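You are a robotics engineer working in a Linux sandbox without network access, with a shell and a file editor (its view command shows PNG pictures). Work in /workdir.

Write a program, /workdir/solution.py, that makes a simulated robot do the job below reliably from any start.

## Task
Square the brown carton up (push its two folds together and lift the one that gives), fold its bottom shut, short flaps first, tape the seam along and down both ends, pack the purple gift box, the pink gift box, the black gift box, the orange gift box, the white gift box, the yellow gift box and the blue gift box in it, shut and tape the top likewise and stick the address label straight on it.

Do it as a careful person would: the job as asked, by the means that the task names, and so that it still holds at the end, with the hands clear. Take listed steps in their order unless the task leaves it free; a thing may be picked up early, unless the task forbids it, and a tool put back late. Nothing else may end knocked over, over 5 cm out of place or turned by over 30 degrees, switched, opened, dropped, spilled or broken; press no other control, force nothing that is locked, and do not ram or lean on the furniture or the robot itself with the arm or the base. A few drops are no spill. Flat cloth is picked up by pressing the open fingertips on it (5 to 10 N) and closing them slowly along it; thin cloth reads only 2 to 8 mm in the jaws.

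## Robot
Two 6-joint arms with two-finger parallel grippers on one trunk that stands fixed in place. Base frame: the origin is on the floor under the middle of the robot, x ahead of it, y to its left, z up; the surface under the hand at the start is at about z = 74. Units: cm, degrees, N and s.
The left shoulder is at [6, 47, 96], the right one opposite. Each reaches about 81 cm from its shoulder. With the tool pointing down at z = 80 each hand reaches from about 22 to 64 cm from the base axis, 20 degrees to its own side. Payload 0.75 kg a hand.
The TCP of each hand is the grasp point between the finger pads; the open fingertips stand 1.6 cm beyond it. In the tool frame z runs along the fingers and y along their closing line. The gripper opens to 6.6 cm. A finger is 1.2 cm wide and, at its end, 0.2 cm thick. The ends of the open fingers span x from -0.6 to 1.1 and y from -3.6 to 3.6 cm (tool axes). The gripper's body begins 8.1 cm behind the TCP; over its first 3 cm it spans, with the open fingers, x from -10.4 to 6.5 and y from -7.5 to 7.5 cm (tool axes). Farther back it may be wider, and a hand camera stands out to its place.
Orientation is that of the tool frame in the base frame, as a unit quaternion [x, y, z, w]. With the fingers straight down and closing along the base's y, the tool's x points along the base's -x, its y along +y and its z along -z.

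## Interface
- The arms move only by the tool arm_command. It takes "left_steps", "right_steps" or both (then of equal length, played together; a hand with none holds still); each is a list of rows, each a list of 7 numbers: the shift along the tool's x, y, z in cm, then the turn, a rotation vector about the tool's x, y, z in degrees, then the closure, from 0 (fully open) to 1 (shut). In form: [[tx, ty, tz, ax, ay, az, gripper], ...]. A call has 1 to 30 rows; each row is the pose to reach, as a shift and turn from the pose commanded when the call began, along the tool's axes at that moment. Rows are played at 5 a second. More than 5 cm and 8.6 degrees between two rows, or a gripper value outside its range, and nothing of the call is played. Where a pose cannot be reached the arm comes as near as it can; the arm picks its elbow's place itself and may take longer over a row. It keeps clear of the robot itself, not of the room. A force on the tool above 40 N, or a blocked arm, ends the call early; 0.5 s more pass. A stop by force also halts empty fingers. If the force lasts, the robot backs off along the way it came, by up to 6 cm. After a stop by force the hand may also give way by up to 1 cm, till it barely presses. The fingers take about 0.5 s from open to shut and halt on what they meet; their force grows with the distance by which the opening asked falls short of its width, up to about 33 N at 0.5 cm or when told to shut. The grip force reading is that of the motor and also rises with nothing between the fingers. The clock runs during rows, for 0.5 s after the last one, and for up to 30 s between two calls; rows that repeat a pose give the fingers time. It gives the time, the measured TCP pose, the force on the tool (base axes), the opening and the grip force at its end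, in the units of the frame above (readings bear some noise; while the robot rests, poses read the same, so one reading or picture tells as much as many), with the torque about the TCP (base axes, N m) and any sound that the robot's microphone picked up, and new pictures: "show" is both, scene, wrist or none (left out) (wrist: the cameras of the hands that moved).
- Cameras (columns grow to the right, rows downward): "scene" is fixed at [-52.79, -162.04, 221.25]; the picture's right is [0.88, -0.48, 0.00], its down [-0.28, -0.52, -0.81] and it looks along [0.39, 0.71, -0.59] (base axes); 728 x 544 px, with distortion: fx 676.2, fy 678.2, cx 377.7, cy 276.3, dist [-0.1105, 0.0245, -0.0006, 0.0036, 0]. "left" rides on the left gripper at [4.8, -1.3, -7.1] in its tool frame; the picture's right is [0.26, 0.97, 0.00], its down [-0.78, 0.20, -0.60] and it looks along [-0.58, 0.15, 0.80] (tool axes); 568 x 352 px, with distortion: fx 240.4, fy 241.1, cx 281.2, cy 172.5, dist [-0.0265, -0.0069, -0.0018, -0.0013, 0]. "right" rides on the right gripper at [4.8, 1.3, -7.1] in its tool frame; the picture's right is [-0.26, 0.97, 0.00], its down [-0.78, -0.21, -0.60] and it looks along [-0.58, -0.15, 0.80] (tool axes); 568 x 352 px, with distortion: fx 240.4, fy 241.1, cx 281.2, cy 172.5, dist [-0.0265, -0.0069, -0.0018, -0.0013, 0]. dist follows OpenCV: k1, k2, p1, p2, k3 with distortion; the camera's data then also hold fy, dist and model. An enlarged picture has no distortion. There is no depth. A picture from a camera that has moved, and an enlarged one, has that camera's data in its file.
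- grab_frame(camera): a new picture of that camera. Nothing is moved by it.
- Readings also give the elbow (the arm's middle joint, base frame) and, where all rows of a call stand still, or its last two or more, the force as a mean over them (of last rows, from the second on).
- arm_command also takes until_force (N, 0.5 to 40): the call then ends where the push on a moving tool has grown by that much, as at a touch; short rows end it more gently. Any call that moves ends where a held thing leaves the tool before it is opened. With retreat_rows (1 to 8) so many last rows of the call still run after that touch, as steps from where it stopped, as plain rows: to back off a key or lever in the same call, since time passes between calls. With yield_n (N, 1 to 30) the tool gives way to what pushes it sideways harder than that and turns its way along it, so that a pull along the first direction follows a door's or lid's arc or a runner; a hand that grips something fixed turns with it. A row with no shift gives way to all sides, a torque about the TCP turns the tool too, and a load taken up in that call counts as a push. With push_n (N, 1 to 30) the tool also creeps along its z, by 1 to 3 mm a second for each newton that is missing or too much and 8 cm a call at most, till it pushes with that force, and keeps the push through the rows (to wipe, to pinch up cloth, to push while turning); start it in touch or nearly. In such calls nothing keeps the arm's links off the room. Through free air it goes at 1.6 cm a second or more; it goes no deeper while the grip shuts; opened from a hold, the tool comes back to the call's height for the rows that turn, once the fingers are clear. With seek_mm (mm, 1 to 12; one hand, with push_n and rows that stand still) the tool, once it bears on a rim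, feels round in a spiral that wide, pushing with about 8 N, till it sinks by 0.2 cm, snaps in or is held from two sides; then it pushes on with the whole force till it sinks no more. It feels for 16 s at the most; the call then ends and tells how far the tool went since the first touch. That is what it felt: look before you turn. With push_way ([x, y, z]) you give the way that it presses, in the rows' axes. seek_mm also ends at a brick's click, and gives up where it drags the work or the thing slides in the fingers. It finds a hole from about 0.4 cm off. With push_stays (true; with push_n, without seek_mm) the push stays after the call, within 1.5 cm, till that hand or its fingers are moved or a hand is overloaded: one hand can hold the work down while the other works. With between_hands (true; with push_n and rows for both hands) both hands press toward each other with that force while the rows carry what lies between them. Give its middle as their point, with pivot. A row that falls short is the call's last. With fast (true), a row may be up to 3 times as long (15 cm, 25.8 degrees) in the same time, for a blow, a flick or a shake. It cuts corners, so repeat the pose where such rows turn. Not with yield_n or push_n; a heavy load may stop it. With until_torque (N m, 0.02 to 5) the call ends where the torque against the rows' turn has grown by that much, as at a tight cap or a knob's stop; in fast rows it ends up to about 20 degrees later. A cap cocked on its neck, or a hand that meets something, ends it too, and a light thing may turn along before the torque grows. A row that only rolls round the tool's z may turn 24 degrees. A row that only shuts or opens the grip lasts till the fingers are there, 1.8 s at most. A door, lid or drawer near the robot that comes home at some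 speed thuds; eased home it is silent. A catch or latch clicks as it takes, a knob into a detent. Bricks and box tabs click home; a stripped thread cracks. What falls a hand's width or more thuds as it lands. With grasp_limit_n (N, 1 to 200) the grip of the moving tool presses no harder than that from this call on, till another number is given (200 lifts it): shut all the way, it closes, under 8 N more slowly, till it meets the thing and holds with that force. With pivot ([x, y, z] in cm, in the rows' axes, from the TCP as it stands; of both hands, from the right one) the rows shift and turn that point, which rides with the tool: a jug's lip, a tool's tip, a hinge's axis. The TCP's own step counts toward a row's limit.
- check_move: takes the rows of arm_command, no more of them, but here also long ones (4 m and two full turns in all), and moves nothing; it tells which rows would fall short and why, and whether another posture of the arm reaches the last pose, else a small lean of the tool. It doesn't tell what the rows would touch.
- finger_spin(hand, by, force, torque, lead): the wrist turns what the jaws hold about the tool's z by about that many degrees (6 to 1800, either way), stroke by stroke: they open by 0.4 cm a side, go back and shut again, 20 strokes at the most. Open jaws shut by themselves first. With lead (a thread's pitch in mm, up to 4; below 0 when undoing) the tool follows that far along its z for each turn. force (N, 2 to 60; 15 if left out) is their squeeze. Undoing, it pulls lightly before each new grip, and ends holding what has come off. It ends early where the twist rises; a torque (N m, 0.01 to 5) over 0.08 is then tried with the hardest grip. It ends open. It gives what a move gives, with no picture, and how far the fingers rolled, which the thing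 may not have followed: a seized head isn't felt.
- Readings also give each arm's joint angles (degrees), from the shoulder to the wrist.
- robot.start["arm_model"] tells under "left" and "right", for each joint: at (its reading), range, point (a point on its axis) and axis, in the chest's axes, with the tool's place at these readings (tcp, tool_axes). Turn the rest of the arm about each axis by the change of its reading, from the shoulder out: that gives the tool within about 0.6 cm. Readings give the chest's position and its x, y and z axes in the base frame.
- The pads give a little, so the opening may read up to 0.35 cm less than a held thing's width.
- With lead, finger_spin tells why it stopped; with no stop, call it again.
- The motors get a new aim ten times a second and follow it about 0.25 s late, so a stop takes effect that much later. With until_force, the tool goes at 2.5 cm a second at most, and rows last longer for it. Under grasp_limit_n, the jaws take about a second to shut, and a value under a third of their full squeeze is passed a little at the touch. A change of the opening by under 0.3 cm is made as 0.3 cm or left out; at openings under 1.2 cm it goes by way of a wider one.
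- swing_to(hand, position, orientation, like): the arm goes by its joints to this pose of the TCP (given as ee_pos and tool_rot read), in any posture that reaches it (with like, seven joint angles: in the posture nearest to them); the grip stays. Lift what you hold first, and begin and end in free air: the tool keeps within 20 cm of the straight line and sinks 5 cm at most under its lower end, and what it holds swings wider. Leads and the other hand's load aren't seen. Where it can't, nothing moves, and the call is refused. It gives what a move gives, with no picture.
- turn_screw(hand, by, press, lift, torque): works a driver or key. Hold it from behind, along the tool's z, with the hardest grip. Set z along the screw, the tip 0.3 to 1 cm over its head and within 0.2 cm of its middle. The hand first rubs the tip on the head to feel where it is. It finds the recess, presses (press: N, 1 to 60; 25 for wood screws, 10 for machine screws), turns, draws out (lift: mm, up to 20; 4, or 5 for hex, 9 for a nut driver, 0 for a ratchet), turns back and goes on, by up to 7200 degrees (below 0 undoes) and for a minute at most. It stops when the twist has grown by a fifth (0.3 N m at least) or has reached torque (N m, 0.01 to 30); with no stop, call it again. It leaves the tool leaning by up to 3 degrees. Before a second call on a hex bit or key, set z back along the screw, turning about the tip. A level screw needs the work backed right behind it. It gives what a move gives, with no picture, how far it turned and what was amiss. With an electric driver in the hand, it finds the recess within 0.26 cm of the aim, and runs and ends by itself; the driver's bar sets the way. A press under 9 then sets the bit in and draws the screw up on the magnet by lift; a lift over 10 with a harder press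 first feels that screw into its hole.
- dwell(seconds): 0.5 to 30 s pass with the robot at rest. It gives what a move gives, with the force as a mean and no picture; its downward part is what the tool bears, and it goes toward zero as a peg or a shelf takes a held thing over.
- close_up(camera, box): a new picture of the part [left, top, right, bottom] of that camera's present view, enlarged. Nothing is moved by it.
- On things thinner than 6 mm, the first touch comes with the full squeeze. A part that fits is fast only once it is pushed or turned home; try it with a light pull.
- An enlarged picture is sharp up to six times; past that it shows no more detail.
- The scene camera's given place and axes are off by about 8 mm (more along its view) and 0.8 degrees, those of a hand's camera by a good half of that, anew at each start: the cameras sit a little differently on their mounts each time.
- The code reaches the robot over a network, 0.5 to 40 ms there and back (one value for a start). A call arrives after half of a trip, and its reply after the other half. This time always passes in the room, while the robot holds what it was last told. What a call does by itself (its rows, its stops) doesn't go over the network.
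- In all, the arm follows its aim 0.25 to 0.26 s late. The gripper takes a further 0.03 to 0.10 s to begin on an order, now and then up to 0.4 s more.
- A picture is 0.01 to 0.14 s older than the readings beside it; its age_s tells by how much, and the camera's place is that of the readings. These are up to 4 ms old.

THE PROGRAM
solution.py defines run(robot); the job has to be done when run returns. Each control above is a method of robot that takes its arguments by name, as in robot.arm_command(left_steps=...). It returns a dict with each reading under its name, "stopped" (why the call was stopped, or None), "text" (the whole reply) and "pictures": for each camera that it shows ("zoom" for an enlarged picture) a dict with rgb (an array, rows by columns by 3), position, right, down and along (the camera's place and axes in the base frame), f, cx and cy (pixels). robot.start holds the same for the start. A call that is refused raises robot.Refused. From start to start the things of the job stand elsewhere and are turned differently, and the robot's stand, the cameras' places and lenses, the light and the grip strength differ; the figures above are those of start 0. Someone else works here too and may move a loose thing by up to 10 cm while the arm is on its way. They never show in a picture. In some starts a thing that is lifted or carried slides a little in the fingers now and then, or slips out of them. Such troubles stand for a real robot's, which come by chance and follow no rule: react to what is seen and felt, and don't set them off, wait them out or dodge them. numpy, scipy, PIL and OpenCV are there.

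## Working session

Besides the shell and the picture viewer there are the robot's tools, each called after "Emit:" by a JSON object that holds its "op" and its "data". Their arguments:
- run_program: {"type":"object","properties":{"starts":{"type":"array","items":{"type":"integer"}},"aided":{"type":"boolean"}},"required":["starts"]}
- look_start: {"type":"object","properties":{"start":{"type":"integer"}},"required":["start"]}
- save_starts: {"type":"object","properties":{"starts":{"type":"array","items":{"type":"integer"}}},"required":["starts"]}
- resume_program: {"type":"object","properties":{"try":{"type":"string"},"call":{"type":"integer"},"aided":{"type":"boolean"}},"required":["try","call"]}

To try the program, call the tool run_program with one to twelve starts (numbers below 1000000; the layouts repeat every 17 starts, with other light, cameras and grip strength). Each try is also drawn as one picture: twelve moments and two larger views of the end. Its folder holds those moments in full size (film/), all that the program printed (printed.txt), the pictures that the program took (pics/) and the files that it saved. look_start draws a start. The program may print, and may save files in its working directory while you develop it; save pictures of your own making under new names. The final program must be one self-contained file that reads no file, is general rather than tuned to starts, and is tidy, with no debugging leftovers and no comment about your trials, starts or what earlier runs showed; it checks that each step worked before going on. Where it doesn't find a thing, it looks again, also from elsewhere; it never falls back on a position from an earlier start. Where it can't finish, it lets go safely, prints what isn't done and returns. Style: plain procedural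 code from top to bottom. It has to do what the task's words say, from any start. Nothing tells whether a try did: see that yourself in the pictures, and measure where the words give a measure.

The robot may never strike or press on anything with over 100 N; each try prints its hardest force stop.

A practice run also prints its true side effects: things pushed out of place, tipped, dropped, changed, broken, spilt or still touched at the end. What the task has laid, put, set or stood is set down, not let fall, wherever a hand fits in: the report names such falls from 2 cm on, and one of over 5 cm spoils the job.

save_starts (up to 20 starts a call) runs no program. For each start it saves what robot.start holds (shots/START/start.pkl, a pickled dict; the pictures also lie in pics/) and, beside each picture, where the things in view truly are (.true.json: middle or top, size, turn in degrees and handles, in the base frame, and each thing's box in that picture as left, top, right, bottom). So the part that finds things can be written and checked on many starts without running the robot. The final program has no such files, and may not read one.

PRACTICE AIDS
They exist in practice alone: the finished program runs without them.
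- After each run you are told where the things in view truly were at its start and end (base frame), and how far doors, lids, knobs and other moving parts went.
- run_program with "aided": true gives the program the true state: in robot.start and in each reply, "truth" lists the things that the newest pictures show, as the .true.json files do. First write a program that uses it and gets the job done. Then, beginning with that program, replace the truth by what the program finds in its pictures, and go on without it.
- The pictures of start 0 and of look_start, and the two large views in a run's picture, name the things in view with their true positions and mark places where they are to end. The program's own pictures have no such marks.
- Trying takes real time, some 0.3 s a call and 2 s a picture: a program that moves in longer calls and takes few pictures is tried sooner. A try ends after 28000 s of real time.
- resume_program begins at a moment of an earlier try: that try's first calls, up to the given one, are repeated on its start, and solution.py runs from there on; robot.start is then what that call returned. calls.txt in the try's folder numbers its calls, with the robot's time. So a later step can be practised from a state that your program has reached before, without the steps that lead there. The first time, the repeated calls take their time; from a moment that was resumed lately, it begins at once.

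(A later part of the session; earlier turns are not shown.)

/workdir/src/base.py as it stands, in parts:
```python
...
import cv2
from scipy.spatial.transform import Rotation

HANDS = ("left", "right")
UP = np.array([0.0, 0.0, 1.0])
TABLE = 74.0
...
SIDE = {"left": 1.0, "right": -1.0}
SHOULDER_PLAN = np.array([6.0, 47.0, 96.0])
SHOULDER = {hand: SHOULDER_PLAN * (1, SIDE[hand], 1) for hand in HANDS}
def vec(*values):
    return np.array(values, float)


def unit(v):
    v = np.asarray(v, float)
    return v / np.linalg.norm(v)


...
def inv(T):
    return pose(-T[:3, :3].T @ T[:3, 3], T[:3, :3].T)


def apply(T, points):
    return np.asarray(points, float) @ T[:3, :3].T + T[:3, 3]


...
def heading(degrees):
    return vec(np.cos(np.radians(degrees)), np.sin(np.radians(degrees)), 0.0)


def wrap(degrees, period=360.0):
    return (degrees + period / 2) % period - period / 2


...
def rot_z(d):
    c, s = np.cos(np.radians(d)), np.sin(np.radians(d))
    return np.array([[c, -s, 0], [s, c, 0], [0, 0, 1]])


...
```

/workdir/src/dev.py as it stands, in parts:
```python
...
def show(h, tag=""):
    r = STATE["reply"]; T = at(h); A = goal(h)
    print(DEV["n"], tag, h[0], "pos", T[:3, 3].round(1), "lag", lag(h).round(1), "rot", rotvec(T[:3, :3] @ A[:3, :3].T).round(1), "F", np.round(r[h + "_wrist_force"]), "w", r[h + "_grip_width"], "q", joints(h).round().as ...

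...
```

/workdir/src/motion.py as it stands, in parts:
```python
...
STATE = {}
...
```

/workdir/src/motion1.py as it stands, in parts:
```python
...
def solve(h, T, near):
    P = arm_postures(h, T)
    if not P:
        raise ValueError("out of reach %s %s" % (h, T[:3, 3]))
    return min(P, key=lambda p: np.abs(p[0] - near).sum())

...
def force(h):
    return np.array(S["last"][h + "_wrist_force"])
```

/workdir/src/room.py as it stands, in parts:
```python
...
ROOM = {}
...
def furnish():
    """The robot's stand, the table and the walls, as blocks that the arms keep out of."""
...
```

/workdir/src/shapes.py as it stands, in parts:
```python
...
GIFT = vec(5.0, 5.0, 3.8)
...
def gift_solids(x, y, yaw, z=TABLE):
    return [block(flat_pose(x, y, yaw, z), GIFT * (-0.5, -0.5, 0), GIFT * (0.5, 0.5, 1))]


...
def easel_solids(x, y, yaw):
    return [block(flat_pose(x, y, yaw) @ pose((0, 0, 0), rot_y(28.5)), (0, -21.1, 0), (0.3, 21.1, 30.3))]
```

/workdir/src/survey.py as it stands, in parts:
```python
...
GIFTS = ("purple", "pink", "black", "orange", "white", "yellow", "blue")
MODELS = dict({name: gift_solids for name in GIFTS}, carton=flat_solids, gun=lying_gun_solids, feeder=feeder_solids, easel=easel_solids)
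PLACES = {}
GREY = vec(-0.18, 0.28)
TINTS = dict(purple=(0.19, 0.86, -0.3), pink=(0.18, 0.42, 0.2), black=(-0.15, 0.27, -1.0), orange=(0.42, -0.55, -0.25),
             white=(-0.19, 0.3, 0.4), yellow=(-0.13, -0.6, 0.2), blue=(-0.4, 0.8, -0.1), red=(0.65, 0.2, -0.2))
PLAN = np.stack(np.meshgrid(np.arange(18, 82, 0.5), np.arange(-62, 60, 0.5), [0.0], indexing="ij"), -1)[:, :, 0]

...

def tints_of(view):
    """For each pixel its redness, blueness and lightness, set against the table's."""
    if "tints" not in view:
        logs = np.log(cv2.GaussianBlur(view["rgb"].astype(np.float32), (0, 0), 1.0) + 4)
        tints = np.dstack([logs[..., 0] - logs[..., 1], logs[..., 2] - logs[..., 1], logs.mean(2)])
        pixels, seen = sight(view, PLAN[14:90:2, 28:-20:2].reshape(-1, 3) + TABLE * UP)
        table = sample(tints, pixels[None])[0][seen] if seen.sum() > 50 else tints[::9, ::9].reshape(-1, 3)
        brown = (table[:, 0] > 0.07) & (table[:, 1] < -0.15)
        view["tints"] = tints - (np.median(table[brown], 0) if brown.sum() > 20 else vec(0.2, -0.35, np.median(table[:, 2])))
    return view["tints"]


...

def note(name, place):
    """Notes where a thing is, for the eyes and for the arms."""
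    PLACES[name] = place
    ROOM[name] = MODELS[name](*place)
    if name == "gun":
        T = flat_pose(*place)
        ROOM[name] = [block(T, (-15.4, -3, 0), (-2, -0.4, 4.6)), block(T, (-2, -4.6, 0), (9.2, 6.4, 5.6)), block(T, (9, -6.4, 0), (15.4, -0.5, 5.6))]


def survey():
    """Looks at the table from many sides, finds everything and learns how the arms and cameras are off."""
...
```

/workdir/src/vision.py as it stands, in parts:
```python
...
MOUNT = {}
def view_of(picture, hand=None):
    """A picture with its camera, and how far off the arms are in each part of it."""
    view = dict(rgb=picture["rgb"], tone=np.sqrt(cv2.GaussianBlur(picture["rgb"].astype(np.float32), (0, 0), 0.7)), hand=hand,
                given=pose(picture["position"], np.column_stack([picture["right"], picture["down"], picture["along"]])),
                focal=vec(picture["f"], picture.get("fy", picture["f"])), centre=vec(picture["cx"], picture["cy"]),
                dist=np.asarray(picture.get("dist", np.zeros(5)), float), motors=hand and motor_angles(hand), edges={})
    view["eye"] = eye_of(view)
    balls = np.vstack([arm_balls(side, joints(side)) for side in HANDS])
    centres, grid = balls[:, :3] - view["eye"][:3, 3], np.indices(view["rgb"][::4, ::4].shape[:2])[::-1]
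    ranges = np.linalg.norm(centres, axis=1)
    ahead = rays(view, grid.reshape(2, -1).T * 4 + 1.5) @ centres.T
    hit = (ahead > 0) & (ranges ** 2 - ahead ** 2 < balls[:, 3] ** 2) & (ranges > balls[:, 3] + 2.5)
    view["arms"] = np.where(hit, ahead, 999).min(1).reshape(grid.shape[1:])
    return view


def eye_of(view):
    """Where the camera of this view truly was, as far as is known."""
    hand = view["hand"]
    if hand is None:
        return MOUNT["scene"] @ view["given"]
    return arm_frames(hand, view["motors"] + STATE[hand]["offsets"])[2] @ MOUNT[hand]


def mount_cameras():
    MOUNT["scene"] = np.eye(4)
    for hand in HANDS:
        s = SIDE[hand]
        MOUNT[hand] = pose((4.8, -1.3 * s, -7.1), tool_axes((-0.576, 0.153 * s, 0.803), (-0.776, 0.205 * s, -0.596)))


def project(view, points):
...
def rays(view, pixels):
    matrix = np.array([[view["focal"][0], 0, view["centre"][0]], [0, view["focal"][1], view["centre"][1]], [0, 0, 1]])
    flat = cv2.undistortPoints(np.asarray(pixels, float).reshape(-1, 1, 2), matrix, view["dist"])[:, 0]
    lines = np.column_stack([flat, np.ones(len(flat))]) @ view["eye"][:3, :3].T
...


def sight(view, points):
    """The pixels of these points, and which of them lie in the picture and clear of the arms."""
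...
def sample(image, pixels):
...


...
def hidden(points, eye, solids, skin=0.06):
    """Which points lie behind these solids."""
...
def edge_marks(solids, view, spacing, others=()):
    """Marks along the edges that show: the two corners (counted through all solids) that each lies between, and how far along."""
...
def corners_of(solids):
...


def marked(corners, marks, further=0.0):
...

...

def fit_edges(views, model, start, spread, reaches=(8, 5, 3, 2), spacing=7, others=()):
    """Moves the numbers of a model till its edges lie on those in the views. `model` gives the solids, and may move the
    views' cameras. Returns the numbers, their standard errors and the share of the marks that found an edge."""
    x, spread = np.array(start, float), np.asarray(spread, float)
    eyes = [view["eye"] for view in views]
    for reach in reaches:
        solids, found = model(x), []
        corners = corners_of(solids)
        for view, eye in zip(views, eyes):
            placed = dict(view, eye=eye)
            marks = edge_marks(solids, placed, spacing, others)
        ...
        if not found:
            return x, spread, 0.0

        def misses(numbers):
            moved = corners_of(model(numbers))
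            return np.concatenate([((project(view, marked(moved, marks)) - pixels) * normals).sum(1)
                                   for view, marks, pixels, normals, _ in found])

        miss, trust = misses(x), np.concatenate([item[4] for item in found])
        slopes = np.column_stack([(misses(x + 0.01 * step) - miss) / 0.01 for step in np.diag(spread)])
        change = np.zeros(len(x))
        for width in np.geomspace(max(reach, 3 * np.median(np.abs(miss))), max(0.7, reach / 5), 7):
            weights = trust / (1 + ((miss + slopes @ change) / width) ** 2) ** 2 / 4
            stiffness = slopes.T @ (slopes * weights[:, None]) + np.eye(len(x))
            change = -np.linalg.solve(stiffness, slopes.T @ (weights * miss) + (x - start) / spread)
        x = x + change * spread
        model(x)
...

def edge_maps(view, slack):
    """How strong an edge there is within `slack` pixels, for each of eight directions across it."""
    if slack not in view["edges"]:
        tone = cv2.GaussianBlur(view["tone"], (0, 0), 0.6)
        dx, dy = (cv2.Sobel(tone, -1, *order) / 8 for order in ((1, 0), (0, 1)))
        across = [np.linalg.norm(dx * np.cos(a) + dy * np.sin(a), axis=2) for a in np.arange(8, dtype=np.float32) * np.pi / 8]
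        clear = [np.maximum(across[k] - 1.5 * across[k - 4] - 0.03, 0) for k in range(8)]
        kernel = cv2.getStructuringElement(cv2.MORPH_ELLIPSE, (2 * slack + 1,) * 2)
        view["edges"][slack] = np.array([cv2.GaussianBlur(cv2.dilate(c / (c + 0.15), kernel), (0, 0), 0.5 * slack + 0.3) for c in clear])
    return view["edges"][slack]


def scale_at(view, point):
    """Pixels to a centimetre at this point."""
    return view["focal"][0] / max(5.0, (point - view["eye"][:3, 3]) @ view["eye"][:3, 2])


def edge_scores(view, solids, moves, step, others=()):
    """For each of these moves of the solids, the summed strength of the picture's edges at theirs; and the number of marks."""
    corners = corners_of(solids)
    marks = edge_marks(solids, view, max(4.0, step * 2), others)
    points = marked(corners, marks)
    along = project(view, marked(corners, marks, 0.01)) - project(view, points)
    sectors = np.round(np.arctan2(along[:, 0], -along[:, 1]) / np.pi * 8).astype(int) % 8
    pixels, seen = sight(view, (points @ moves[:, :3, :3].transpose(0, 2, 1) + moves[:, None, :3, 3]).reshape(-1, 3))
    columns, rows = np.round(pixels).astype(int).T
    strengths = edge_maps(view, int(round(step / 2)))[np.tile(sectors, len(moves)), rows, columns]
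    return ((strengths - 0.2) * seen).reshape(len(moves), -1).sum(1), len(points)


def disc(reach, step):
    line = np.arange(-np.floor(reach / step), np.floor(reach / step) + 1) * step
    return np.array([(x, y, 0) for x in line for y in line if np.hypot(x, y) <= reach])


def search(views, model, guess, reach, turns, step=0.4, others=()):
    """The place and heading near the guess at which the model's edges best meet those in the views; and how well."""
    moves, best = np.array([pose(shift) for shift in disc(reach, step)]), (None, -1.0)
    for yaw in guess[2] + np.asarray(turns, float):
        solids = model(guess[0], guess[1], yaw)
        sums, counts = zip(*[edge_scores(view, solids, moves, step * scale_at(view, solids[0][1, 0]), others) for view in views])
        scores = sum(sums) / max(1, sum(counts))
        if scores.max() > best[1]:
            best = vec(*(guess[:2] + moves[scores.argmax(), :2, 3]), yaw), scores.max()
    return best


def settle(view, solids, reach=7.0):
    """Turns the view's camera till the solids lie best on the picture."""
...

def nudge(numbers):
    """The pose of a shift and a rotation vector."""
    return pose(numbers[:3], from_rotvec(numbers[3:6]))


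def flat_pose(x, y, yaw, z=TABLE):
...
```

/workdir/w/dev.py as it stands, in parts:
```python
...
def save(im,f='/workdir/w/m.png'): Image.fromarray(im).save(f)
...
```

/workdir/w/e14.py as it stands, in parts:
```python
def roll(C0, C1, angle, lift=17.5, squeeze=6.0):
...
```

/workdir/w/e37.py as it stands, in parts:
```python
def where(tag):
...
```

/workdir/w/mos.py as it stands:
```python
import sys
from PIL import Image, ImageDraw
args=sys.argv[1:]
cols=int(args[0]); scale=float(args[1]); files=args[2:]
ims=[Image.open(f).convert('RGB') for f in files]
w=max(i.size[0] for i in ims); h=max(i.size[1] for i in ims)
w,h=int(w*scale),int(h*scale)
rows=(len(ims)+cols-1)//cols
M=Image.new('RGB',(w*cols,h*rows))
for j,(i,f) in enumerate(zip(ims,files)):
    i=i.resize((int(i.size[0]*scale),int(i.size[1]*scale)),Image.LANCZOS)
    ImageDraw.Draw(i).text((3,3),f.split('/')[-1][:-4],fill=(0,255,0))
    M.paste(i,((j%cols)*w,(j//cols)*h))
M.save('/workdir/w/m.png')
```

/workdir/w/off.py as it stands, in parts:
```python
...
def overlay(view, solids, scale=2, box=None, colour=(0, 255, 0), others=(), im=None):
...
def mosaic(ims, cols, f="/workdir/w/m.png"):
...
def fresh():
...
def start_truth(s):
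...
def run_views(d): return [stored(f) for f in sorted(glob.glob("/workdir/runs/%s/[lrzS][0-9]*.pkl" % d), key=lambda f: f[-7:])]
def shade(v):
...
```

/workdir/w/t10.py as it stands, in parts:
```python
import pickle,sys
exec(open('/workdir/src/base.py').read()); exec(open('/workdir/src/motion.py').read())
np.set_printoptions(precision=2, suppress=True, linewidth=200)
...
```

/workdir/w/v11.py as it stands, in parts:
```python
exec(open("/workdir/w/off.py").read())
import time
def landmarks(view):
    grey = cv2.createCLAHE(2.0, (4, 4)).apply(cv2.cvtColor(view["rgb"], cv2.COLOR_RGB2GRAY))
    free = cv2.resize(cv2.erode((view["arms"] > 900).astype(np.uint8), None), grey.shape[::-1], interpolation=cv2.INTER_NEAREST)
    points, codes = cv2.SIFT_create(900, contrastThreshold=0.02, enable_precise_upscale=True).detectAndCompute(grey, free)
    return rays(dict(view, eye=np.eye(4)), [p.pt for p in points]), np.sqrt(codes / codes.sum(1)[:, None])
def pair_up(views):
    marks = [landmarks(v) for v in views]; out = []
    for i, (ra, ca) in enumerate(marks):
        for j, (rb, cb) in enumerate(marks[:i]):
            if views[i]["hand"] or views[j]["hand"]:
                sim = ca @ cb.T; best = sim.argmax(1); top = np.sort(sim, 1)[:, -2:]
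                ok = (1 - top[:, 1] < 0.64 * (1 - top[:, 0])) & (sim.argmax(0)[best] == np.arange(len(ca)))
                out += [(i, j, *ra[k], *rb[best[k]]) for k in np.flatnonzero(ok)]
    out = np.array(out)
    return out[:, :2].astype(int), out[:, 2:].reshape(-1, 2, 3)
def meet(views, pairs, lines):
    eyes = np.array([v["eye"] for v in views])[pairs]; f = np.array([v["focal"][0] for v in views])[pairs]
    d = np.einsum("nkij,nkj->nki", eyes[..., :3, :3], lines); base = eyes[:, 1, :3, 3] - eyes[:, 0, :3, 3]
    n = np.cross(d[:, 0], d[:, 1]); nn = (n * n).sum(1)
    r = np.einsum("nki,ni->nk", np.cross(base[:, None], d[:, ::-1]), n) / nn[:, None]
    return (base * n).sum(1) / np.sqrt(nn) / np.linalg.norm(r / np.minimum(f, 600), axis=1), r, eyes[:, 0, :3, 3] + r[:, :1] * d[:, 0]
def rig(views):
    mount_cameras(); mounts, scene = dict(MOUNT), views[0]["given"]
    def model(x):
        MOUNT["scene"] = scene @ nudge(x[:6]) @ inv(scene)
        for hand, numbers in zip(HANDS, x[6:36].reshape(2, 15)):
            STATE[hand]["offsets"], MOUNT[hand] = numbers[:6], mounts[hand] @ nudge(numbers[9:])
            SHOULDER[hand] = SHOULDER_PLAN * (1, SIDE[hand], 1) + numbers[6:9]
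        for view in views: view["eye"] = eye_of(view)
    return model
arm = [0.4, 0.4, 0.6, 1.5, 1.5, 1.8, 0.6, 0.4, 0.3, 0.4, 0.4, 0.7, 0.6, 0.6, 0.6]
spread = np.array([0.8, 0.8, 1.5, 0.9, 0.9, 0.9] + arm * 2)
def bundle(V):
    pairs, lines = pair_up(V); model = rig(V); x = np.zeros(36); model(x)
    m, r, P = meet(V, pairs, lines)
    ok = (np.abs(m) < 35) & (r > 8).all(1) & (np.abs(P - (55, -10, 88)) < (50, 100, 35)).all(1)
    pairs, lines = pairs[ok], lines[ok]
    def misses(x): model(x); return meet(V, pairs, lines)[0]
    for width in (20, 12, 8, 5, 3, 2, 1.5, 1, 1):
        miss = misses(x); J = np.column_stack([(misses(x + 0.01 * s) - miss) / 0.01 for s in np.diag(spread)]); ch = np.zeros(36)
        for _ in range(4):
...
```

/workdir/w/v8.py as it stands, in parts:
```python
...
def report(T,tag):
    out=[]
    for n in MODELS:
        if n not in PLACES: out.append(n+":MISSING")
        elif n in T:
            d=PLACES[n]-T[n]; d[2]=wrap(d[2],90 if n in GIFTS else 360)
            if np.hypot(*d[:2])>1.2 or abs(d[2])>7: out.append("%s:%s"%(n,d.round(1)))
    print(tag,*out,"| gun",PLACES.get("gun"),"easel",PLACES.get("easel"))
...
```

View /workdir/w/m.png

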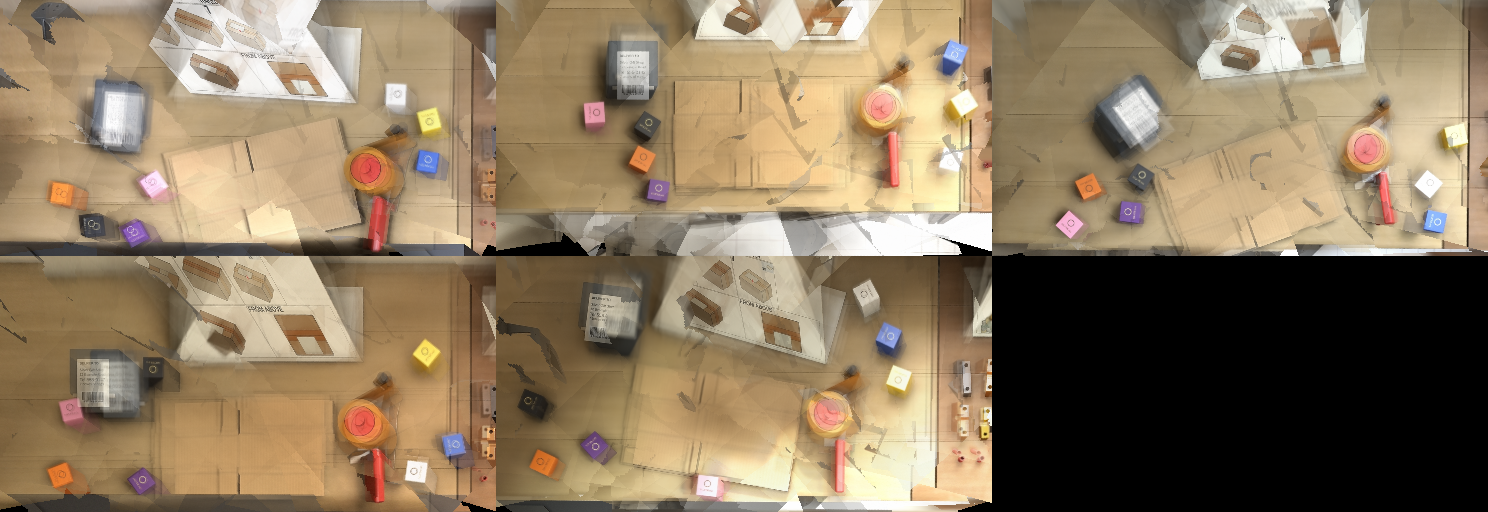

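```bash
cd /workdir; cp src/survey.py w/survey_old.py; cp src/vision.py w/vision_old.py
python3 - <<'E'
s = open("/workdir/src/vision.py").read()
# shared least-squares step
s = s.replace('''def fit_edges(views, model, start''', '''def improve(misses, x, start, spread, trust, widths):
    """One robust step of least squares from x, with `start` and `spread` as what is known beforehand.
    Returns the new numbers, their standard errors and the misses that are left."""
    miss = misses(x)
    slopes = np.column_stack([(misses(x + 0.01 * step) - miss) / 0.01 for step in np.diag(spread)])
    change = np.zeros(len(x))
    for width in widths:
        weights = trust / (1 + ((miss + slopes @ change) / width) ** 2) ** 2 / 4
        stiffness = slopes.T @ (slopes * weights[:, None]) + np.eye(len(x))
        change = -np.linalg.solve(stiffness, slopes.T @ (weights * miss) + (x - start) / spread)
    return x + change * spread, np.sqrt(np.diag(np.linalg.inv(stiffness))) * spread, miss + slopes @ change


def fit_edges(views, model, start''')
a, b = s.index("        miss, trust = misses(x), np.concatenate"), s.index("def edge_maps")
s = s[:a] + '''        trust = np.concatenate([item[4] for item in found] + [np.ones(len(ties()))])
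        widths = np.geomspace(max(reach, 3 * np.median(np.abs(misses(x)))), max(0.7, reach / 5), 7)
        x, errors, left = improve(misses, x, start, spread, trust, widths)
        model(x)
        eyes = [view["eye"] for view in views]
    return x, errors, np.mean((np.abs(left) < 1.2) & (trust > 0.3))


''' + s[b:]
s = s.replace("spacing=7, others=()):", "spacing=7, others=(), ties=list):")
s = s.replace("for view, marks, pixels, normals, _ in found])", "for view, marks, pixels, normals, _ in found] + [ties()])")
s = s.replace("""views' cameras. Returns the numbers,""", """views' cameras; `ties` gives further misses. Returns the numbers,""")
a, b = s.index("def edge_maps"), s.index("def scale_at")
s = s[:a] + '''def edge_maps(tone, slack):
    """How strong an edge there is within `slack` pixels, from 0 to 255, for each of eight directions across it."""
    dx, dy = (cv2.Sobel(cv2.GaussianBlur(tone, (0, 0), 0.6), -1, *order) / 8 for order in ((1, 0), (0, 1)))
    xx, xy, yy = (np.einsum("ijk,ijk->ij", a, b) for a, b in ((dx, dx), (dx, dy), (dy, dy)))
    across = [np.sqrt(np.abs(xx * c * c + 2 * xy * c * s + yy * s * s))
              for c, s, _ in (heading(22.5 * k).tolist() for k in range(8))]
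    clear = (np.maximum(across[k] - 1.5 * across[k - 4] - 0.03, 0) for k in range(8))
    kernel = cv2.getStructuringElement(cv2.MORPH_ELLIPSE, (2 * slack + 1,) * 2)
    return np.array([cv2.GaussianBlur(cv2.dilate((255 * c / (c + 0.15)).astype(np.uint8), kernel), (0, 0), 0.5 * slack + 0.3) for c in clear])


def sectors_of(along):
    return np.round(np.arctan2(along[:, 0], -along[:, 1]) / np.pi * 8).astype(int) % 8


''' + s[b:]
a, b = s.index("def edge_scores"), s.index("def disc")
s = s[:a] + '''def edge_scores(view, maps, solids, moves, spacing, others):
    """For each of these shifts of the solids, the summed strength of the picture's edges at theirs; and the number of marks."""
    corners = corners_of(solids)
    marks = edge_marks(solids, view, spacing, others)
    points = marked(corners, marks)
    sectors = sectors_of(project(view, marked(corners, marks, 0.01)) - project(view, points))
    pixels, seen = sight(view, (points + moves[:, None]).reshape(-1, 3))
    columns, rows = np.round(pixels).astype(int).T
    strengths = maps[np.tile(sectors, len(moves)), rows, columns] / 255
    return ((strengths - 0.2) * seen).reshape(len(moves), -1).sum(1), len(points)


''' + s[b:]
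a, b = s.index("def search"), s.index("def nudge")
s = s[:a] + '''def search(views, model, guess, reach, turns, step=0.4, others=()):
    """The place and heading near the guess at which the model's edges best meet those in the views; and how well."""
    moves, sums, counts = disc(reach, step), 0.0, 1.0
    for view in views:
        pixels = step * scale_at(view, model(*guess[:3])[0][1, 0])
        maps = edge_maps(view["tone"], int(round(pixels / 2)))
        scores = [edge_scores(view, maps, model(guess[0], guess[1], guess[2] + yaw), moves, max(4.0, 2 * pixels), others) for yaw in turns]
        sums, counts = sums + np.array([score for score, _ in scores]), counts + np.array([[count] for _, count in scores])
    k, m = np.unravel_index(np.argmax(sums / counts), sums.shape)
    return vec(*(guess[:2] + moves[m, :2]), guess[2] + turns[k]), (sums / counts)[k, m]


''' + s[b:]
s = s.replace(", edges={})", ")")
open("/workdir/src/vision.py", "w").write(s)

s = open("/workdir/src/survey.py").read()
a, b = s.index("def tints_of"), s.index("def note")
s = s[:a] + '''def landmarks(view):
    """The lines of sight, in the camera's frame, of small features in the picture, and a code for each."""
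    grey = cv2.createCLAHE(2.0, (4, 4)).apply(cv2.cvtColor(view["rgb"], cv2.COLOR_RGB2GRAY))
    free = cv2.resize(cv2.erode((view["arms"] > 900).astype(np.uint8), None), grey.shape[::-1], interpolation=cv2.INTER_NEAREST)
    points, codes = cv2.SIFT_create(900, contrastThreshold=0.02, enable_precise_upscale=True).detectAndCompute(grey, free)
    return rays(dict(view, eye=np.eye(4)), [point.pt for point in points]), np.sqrt(codes / codes.sum(1)[:, None])


def crossings(views, pairs, lines):
    """For pairs of lines of sight: by how many pixels they miss each other, how far out, and where."""
    eyes, focals = (np.array(values)[pairs] for values in zip(*[(view["eye"], min(view["focal"][0], 600)) for view in views]))
    ways, base = np.einsum("nkij,nkj->nki", eyes[..., :3, :3], lines), eyes[:, 1, :3, 3] - eyes[:, 0, :3, 3]
    across = np.cross(ways[:, 0], ways[:, 1])
    sines = np.linalg.norm(across, axis=1) + 1e-9
    ranges = np.einsum("nki,ni->nk", np.cross(base[:, None], ways[:, ::-1]), across) / sines[:, None] ** 2
    gaps = (base * across).sum(1) / sines / (np.linalg.norm(ranges / focals, axis=1) + 1e-9)
    return gaps, ranges, eyes[:, 0, :3, 3] + ranges[:, :1] * ways[:, 0]


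def pair_up(views):
    """The features that two views share: the numbers of the views, and the two lines of sight."""
    marks, found = [landmarks(view) for view in views], []
    for i, (lines, codes) in enumerate(marks):
        for j, (other_lines, other_codes) in enumerate(marks[:i] if views[i]["hand"] else []):
            unlike = 1 - codes @ other_codes.T
            best, least = unlike.argmin(1), np.partition(unlike, 1, axis=1)
            sure = (least[:, 0] < 0.64 * least[:, 1]) & (unlike.argmin(0)[best] == np.arange(len(codes)))
            found += [(i, j, *lines[k], *other_lines[best[k]]) for k in np.flatnonzero(sure)]
    pairs, lines = np.array(found)[:, :2].astype(int), np.array(found)[:, 2:].reshape(-1, 2, 3)
    gaps, ranges, points = crossings(views, pairs, lines)
    keep = (np.abs(gaps) < 40) & (ranges > 8).all(1) & (np.abs(points - (55, -10, 88)) < (50, 100, 35)).all(1)
    return pairs[keep], lines[keep]


def rig(views, errors):
    """Puts these errors of the scene camera, the arms and their cameras into force."""
    mount_cameras()
    MOUNT["scene"] = STATE["scene"]["given"] @ nudge(errors[:6]) @ inv(STATE["scene"]["given"])
    for hand, numbers in zip(HANDS, errors[6:36].reshape(2, 15)):
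        STATE[hand]["offsets"], MOUNT[hand] = numbers[:6], MOUNT[hand] @ nudge(numbers[9:])
        SHOULDER[hand] = SHOULDER_PLAN * (1, SIDE[hand], 1) + numbers[6:9]
    for view in views:
        view["eye"] = eye_of(view)


def plan_edges(views, height, others, cells):
    """The edges that the views agree on at this height over the table, on a part of the plan."""
    points, sums, weights = PLAN[cells] + (TABLE + height) * UP, 0.0, 3.0
    for view in views:
        pixels, seen = sight(view, points.reshape(-1, 3))
        coarse = points[::3, ::3]
        behind = hidden(coarse.reshape(-1, 3), view["eye"][:3, 3], others, skin=-0.3).reshape(coarse.shape[:2])
        seen = seen.reshape(points.shape[:2]) & ~behind.repeat(3, 0).repeat(3, 1)[:len(points), :points.shape[1]]
        offsets = view["eye"][:3, 3] - points
        sharpness = np.minimum(view["focal"][0] * offsets[..., 2] / (offsets ** 2).sum(2), 5).astype(np.float32)
        weight = cv2.erode(seen.astype(np.uint8), np.ones((7, 7))) * sharpness ** 2
        sums = sums + edge_maps(sample(view["tone"], pixels.reshape(points.shape[:2] + (2,))), 1) * weight
        weights = weights + weight
    return sums / weights / 255


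def spot(views, model, height, yaws, others, near=(50, 0), reach=70, count=1):
    """The likeliest places of a thing, by the outline of its top faces at about this height; each with its score."""
    rims = [(a, b) for solid in model(0, 0, 0) for a, b in zip(solid.reshape(-1, 3), np.roll(solid, -1, 1).reshape(-1, 3))
            if abs(a[2] - TABLE - height) + abs(b[2] - TABLE - height) < 1.6]
    marks = np.array([(a + (b - a) * (k + 0.5) / n, b - a) for a, b in rims for n in [int(np.ceil(np.linalg.norm(b - a) / 0.9))] for k in range(n)])
    rim = int(np.linalg.norm(marks[:, 0, :2], axis=1).max() / CELL) + 2
    middle = (np.asarray(near[:2]) - PLAN[0, 0, :2]) / CELL
    cells = tuple(slice(max(0, int(m - reach / CELL) - rim), int(m + reach / CELL) + rim) for m in middle)
    maps = np.pad(plan_edges(views, height, others, cells), ((0, 0), (rim, rim), (rim, rim)))
    rows, columns = PLAN[cells].shape[:2]
    best, headings = np.zeros((rows, columns)), np.zeros((rows, columns))
    for yaw in yaws:
        points, along = (marks @ rot_z(yaw).T).transpose(1, 0, 2)
        scores = sum(maps[sector, i:i + rows, j:j + columns]
                     for sector, (i, j, _) in zip(sectors_of(along[:, 1::-1]), np.round(points / CELL).astype(int) + rim)) / len(marks)
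        best, headings = np.maximum(best, scores), np.where(scores > best, yaw, headings)
    best[np.linalg.norm(PLAN[cells][..., :2] - near[:2], axis=2) > reach] = 0
    found = []
    for _ in range(count):
        cell = np.unravel_index(best.argmax(), best.shape)
        found.append((vec(*PLAN[cells][cell][:2], headings[cell]), best[cell]))
        best[np.linalg.norm(PLAN[cells] - PLAN[cells][cell], axis=2) < 4] = 0
    return found


def seeing(views, place, others=()):
    """The views that show this place best."""
    point = vec(*place[:2], TABLE + 3.9)
    views = [view for view in views if sight(view, point)[1][0] and not hidden(point[None], view["eye"][:3, 3], others)[0]]
    return sorted(views, key=lambda view: -scale_at(view, point) * unit(view["eye"][:3, 3] - point)[2])[:6]


def tints_at(view, points):
    """Redness, blueness and lightness at those of these points that show, and whether each is free of glare."""
    pixels, seen = sight(view, points)
    colours = sample(view["tone"], pixels[None])[0][seen] ** 2
    logs = np.log(colours + 4)
    return np.column_stack([logs[:, 0] - logs[:, 1], logs[:, 2] - logs[:, 1], logs.mean(1)]), colours.max(1, initial=0) < 250


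def gift_tint(views, place, others):
    """The tint of a gift box, set against the table's."""
    T, found, weights = flat_pose(*place), [], []
    skin = [rot_z(90 * k) @ point for k in range(4) for point in ((1.8, 1.8, 3.8), (1.9, 0, 3.8), (2.5, -1.3, 2.4), (2.5, 1.3, 2.4))]
    for view in views:
        points = apply(T, skin)
        tints, fair = tints_at(view, points[~hidden(points, view["eye"][:3, 3], gift_solids(*place) + list(others))])
        table = tints_at(view, PLAN[30:200:8, 56:-56:8].reshape(-1, 3) + TABLE * UP)[0]
        brown = table[(table[:, 0] > 0.07) & (table[:, 1] < -0.15)]
        found.append(tints - (np.median(brown, 0) if len(brown) > 10 else vec(0.2, -0.35, 5.0)))
        weights.append(0.15 + fair)
    return np.average(np.vstack(found), 0, np.concatenate(weights))


def unlikeness(tint, colour):
    """How far a tint is from the colour, which may show paler or deeper."""
    hue, light = np.array(TINTS[colour][:2]) - GREY, TINTS[colour][2]
    depth = np.clip((tint[:2] - GREY) @ hue / (hue @ hue), 0.6, 1.6)
    off = (tint[:2] - GREY - depth * hue) / (0.07 + 0.1 * depth * np.linalg.norm(hue))
    return np.sqrt(off @ off + ((tint[2] - light) / 0.35) ** 2)


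def find_gifts(views, names, others, near=(50, 0), reach=70):
    """The places of those of these gift boxes that show."""
    boxes = []
    for rough, score in spot(views, gift_solids, GIFT[2], range(0, 90, 6), others, near, reach, len(names) + 5):
        best = seeing(views, rough, others)
        if best and score > 0.25:
            place, _, share = fit_edges(best, lambda x: gift_solids(*x), rough, (1, 1, 10), (4, 3, 2), others=others)
            boxes.append((place, score + share, gift_tint(best, place, others)))
    merits = np.array([[score - 0.12 * unlikeness(tint, name) for _, score, tint in boxes] + [0.6] * len(names) for name in names])
    DEBUG.append(boxes)
    return {names[i]: boxes[k][0] for i, k in zip(*linear_sum_assignment(merits, maximize=True)) if k < len(boxes)}


def find(views, name, others, near=(50, 0), reach=70, yaws=None):
    """The place of the tape gun, the feeder, the flat carton or the easel, or None."""
    height, turns, least = OUTLINES[name]
    found = []
    for rough, score in spot(views, MODELS[name], height, yaws or turns, others, near, reach, 3):
        place, _, share = fit_edges(views, lambda x: MODELS[name](*x), rough, (1, 1, 5), (4, 3, 2), others=others)
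        found.append((score + share, place, score))
    DEBUG.append((name, found))
    merit, place, _ = max(found, key=lambda item: item[0])
    return place if merit > least else None


def find_things(views):
    """Notes the places of the things that show, the large ones first, since they hide the others."""
    rough = search(views[2:3] + seeing(views[4:], (62, -4))[:3], easel_solids, vec(69, -4, 0), 15, range(-24, 25, 3), 1.0)[0]
    PLACES.clear()
    PLACES["easel"] = fit_edges(views, lambda x: easel_solids(*x), rough, (1, 1, 3))[0]
    for name in ("feeder", "gun", "carton"):
        others = solids_at(PLACES) + ROOM["stand"]
        PLACES.update(find_gifts(views, GIFTS, others) if name == "carton" else {})
        place = find(views, name, others)
        PLACES.update({} if place is None else {name: place})


def solids_at(places):
    return [solid for name, place in places.items() for solid in MODELS[name](*place)]


def calibrate(views):
    """Learns how the arms and the cameras are off from what the views share, finds the things, and fits all of it at once."""
    errors = np.zeros(36)
    rig(views, errors)
    pairs, lines = pair_up(views)

    def misses(numbers):
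        rig(views, numbers)
        return crossings(views, pairs, lines)[0]

    def model(numbers):
        rig(views, numbers)
        PLACES.update(zip(list(PLACES), numbers[36:].reshape(-1, 3)))
        return solids_at(PLACES)

    for width in (20, 12, 8, 5, 3, 2, 1.5, 1, 1):
        errors = improve(misses, errors, np.zeros(36), RIG_SPREAD, 2 / (width ** 2 + 1), [width] * 4)[0]
    rig(views, errors)
    find_things(views)
    places = np.concatenate(list(PLACES.values()))
    return fit_edges(views, model, np.concatenate([errors, places]), np.concatenate([RIG_SPREAD, [3, 3, 5] * len(PLACES)]),
                     (4, 3, 2, 2), others=ROOM["stand"], ties=lambda: crossings(views, pairs, lines)[0])[2]


''' + s[b:]
s = s.replace("PLAN = np.stack(np.meshgrid(np.arange(18, 82, 0.5), np.arange(-62, 60, 0.5), [0.0], indexing=\"ij\"), -1)[:, :, 0]",
 '''OUTLINES = dict(gun=(5.0, range(-180, 180, 4), 0.5), feeder=(7.4, range(-180, 180, 4), 0.5), carton=(1.1, range(-130, -49, 2), 0.3))
RIG_SPREAD = vec(0.8, 0.8, 1.5, 0.9, 0.9, 0.9, *[0.4, 0.4, 0.6, 2.0, 2.0, 2.2, 0.6, 0.4, 0.3, 0.4, 0.4, 0.7, 0.6, 0.6, 0.6] * 2)
CELL = 0.25
PLAN = np.stack(np.meshgrid(np.arange(16, 84, CELL), np.arange(-66, 60, CELL), [0.0], indexing="ij"), -1)[:, :, 0]
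DEBUG = []''').replace(", red=(0.65, 0.2, -0.2))", ")")
open("/workdir/src/survey.py", "w").write(s)
s = open("/workdir/src/base.py").read().replace("from scipy.spatial", "from scipy.optimize import linear_sum_assignment\nfrom scipy.spatial")
open("/workdir/src/base.py", "w").write(s)
E
cat > w/v9.py <<'E'
exec(open("/workdir/w/off.py").read())
import time, resource
def report(T,tag,lim=0.7):
    out=[]
    for n in MODELS:
        if n not in PLACES: out.append(n+":MISSING")
        elif n in T:
            d=PLACES[n]-T[n]; d[2]=wrap(d[2],90 if n in GIFTS else 360)
            if np.hypot(*d[:2])>lim or abs(d[2])>3: out.append("%s:%s"%(n,d.round(1)))
    print(tag,*out)
verbose = "-v" in sys.argv
for d in [a for a in sys.argv[1:] if a[0] != "-"]:
    s=int(d.split("start")[1]); fresh(); furnish(); A=run_views(d); T=start_truth(s); t=time.process_time(); DEBUG.clear()
    V=[v for v in A if v["file"][0]=="S"][1:2]+[v for v in A if v["file"][0]=="z"][:3]+[v for v in A if v["hand"]][:16]; del A
    STATE["scene"]=V[0]
    sh=calibrate(V); report(T,"%s %.0fs %.2f %dMB"%(d,time.process_time()-t,sh,resource.getrusage(resource.RUSAGE_SELF).ru_maxrss//1024))
    for item in DEBUG if verbose else []:
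        if isinstance(item,tuple): print("  ",item[0],*["%.2f/%.2f@%.0f,%.0f,%.0f"%(m,sc,*p) for m,p,sc in item[1]])
        else: print("  ",*["%s:%.2f%s"%(next((n for n in GIFTS if n in T and np.hypot(*(T[n]-p)[:2])<2),"-")[:3],sc,str(tint.round(2)).replace("  "," ").replace("0.",".")) for p,sc,tint in item])
E
cat > w/par.sh <<'E'
#!/bin/bash
# usage: par.sh script opts -- runs...   (two at a time)
s=$1; o=$2; shift 2; printf '%s\n' "$@" | OMP_NUM_THREADS=1 OPENBLAS_NUM_THREADS=1 xargs -P 2 -I{} sh -c "python3 $s $o {} > /tmp/par_{}.txt 2>&1"; for r in "$@"; do cat /tmp/par_$r.txt | tail -${TAIL:-12}; done
E
chmod +x w/par.sh; w/par.sh w/v9.py -v 073_start{0,4,9,12,16}
```

```text
073_start0 10s 0.73 261MB
   feeder 1.26/0.80@52,31,-94 0.97/0.68@46,31,86 0.69/0.46@29,-37,-92
   gun 1.27/0.72@35,-33,-8 1.13/0.71@42,-31,-157 1.07/0.69@39,-37,79
   blu:1.50[-.38 .77 -.25] yel:1.45[-.02 -.66 -.08] whi:1.36[-.11 .22 .22] pin:1.19[ .23 .34 -.12] pur:1.16[ .23 .82 -.44] bla:1.15[-.11 .27 -1.07] ora:1.37[ .43 -.51 -.47] -:0.97[ .19 -.13 -.47] -:0.80[-.06 -.07 -.14] -:0.83[ .05 .09 -.36] -:0.66[ .02 .25 -.62] -:0.77[ .19 -.15 -.44]
   carton 1.07/0.57@35,3,-77 0.74/0.40@42,5,-76 0.69/0.40@30,19,-76
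073_start4 10s 0.79 262MB
   feeder 1.50/0.82@64,26,-90 1.19/0.71@59,26,90 0.79/0.51@63,30,-1
   gun 1.48/0.76@51,-37,2 1.24/0.72@57,-34,-157 1.23/0.70@54,-40,68
   pin:1.73[.24 .43 .15] ora:1.72[ .38 -.3 -.3 ] pur:1.63[ .13 .68 -.28] bla:1.55[-.11 .24 -.79] yel:1.66[-.04 -.25 -.04] blu:1.58[-.25 .58 -.28] whi:1.39[-.08 .2  .09] -:1.00[-.17 .42 -.49] -:0.81[ .01 .04 -.66] -:0.82[ .02 .11 -.05] -:0.66[ .06 .23 -.35] -:0.76[ .05 -.46 -.35]
   carton 1.48/0.73@50,3,-90 1.05/0.51@42,3,-90 1.02/0.51@59,3,-90
073_start9 10s 0.80 263MB white:[-0.8 -0.5 -0.3] yellow:[-0.9 -0.5 -0.8] blue:[-0.9 -0.5 -0.3]
   feeder 1.56/0.82@51,26,-54 1.21/0.71@47,23,126 0.89/0.55@29,-35,99
   gun 1.39/0.75@41,-35,9 1.13/0.71@48,-32,-169 1.09/0.70@45,-38,92
   pin:1.70[.23 .4 .18] pur:1.65[ .18 .76 -.4 ] whi:1.47[-.06 .17 .08] yel:1.55[ .02 -.46 -.17] ora:1.67[ .43 -.41 -.3 ] bla:1.59[-.12 .25 -.8 ] blu:1.60[-.21 .52 -.15] -:0.92[ .06 .01 -.28] -:0.85[-.02 .18 -.48] -:1.04[ .08 .02 -.11] -:0.74[ .03 -.12 -.04] -:0.85[-.05 .27 -.37]
   carton 1.30/0.61@31,3,-70 0.79/0.43@39,6,-70 0.75/0.38@35,4,-71
073_start12 11s 0.72 263MB
   feeder 1.33/0.82@49,31,-90 1.07/0.73@44,31,89 0.73/0.48@48,28,-179
   gun 1.50/0.79@36,-32,2 1.27/0.74@42,-29,-151 1.20/0.72@38,-28,-81
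   whi:1.56[-.11 .29 .38] yel:1.47[-.01 -.69 -.19] pin:1.49[.24 .43 . ] bla:1.49[-.12 .28 -.98] blu:1.39[-.32 .75 -.13] ora:1.69[ .4 -.43 -.03] pur:1.25[ .17 .73 -.22] -:1.01[-.06 .11 .02] -:0.98[ .09 .08 -.06] -:1.00[ .15 -.06 -.39] -:0.80[-.09 .35 -.21] -:0.86[ .06 .08 -.37]
   carton 1.39/0.71@35,8,-90 1.02/0.52@44,8,-90 0.75/0.43@35,24,-90
073_start16 11s 0.71 263MB purple:[ 0.7 -0.2 -0.7] black:[ 1.  -0.2 -1.2] orange:[ 0.7 -0.2 -0.2] white:[ -7.8 -29.7 -28.4] carton:[ 0.7 -0.3 -0.7] feeder:[ 0.9 -0.3  0. ]
   feeder 1.37/0.76@66,30,-97 1.09/0.67@61,31,83 0.76/0.49@56,31,85
   gun 1.51/0.76@38,-24,-1 1.18/0.70@42,-20,-106 1.16/0.70@45,-26,124
   yel:1.63[-.09 -.22 .23] blu:1.68[-.29 .71 -.17] pur:1.73[ .17 .75 -.37] ora:1.52[ .43 -.5 -.2 ] pin:1.43[.1 .38 .34] -:0.92[.04 .12 .04] bla:1.24[-.06 .22 -1.05] -:1.01[.06 .01 .03] -:1.05[.05 .01 .08] -:0.80[.06 .02 .13] -:0.98[-.1  .15 .11] -:0.78[-.15 .35 -.28]
   carton 1.37/0.68@42,14,-100 0.97/0.50@51,12,-100 1.01/0.46@34,15,-100
```

```bash
cd /workdir; cat > w/v13.py <<'E'
exec(open("/workdir/w/off.py").read())
d=sys.argv[1]; s=int(d.split("start")[1]); fresh(); furnish(); A=run_views(d); T=start_truth(s)
V=[v for v in A if v["file"][0]=="S"][1:2]+[v for v in A if v["file"][0]=="z"][:3]+[v for v in A if v["hand"]][:16]; STATE["scene"]=V[0]
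calibrate(V); n=sys.argv[2]; print(T[n], PLACES["easel"])
others=solids_at({k:PLACES[k] for k in ("easel","gun","feeder")})+ROOM["stand"]
print(spot(V,gift_solids,3.8,range(0,90,6),others,T[n],4))
ims=[]
for v in seeing(V,T[n]):
    p=project(v,vec(*T[n][:2],77))[0]; r=7*scale_at(v,vec(*T[n][:2],77)); print(v["file"], r/7, hidden(vec(*T[n][:2],77.9)[None],v["eye"][:3,3],others))
    im=np.pad(shade(v),((200,200),(200,200),(0,0))); ims.append(cv2.resize(im[int(p[1]-r+200):int(p[1]+r+200),int(p[0]-r+200):int(p[0]+r+200)],(200,200)))
mosaic(ims,6)
E
python3 w/v13.py 073_start16 white
```

```text
[ 72.1 -32.1  28. ] [ 60.1  -12.21 -15.98]
[(array([ 72.5 , -32.75,  24.  ]), np.float64(0.3480028808116913))]
z006 10.461297884715865 [ True]
r027 7.724231045610402 [ True]
r033 6.787496014640387 [ True]
S003 4.305275245156002 [ True]
r037 6.494203238981198 [ True]
r039 4.643165115278918 [ True]
```

```bash
cd /workdir; python3 - <<'E'
s = open("/workdir/src/survey.py").read()
s = s.replace('''    rough = search(views[2:3] + seeing(views[4:], (62, -4))[:3], easel_solids, vec(69, -4, 0), 15, range(-24, 25, 3), 1.0)[0]
''', '''    rough = search(views, easel_solids, vec(68, -4, 0), 16, range(-24, 25, 4), 1.5)[0]
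    rough = search(views, easel_solids, rough, 2, range(-3, 4), 0.5)[0]
''').replace("[0.6] * len(names)", "[0.8] * len(names)")
s = s.replace("least = OUTLINES", "least = OUTLINES").replace("range(-180, 180, 4), 0.5), feeder=(7.4, range(-180, 180, 4), 0.5), carton=(1.1, range(-130, -49, 2), 0.3))", "range(-180, 180, 4), 1.0), feeder=(7.4, range(-180, 180, 4), 0.95), carton=(1.1, range(-130, -49, 2), 0.7))")
open("/workdir/src/survey.py", "w").write(s)
s = open("/workdir/w/v9.py").read()
s = s.replace("    for item in DEBUG if", "    Image.fromarray(overlay(V[0],solids_at(PLACES),1.5,(270,150,560,420))).save('/tmp/ov_%s.png'%d); print('   easel',PLACES['easel'])\n    for item in DEBUG if")
open("/workdir/w/v9.py", "w").write(s)
E
w/par.sh w/v9.py -q 073_start{0,4,9,12,16}; python3 w/mos.py 3 1 /tmp/ov_073_start{0,4,9,12,16}.png
```

```text
073_start0 12s 0.75 263MB
   easel [59.95 -5.48 -3.24]
073_start4 12s 0.78 263MB
   easel [ 74.34 -11.99   0.25]
073_start9 12s 0.80 263MB white:[-0.8 -0.5 -0.3] yellow:[-0.9 -0.5 -0.8] blue:[-0.9 -0.5 -0.3]
   easel [ 66.09 -12.61   6.36]
073_start12 12s 0.75 263MB
   easel [59.2  -6.87 -0.04]
073_start16 12s 0.76 263MB purple:[ 0.7 -0.2 -0.7] black:[ 1.  -0.1 -1. ] orange:[ 0.8 -0.2 -0.2] white:[ 0.5 -0.6 -0.3] carton:[ 0.7 -0.2 -0.6] feeder:[ 1.  -0.3 -0.1]
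   easel [ 63.17  -1.5  -16.06]
```

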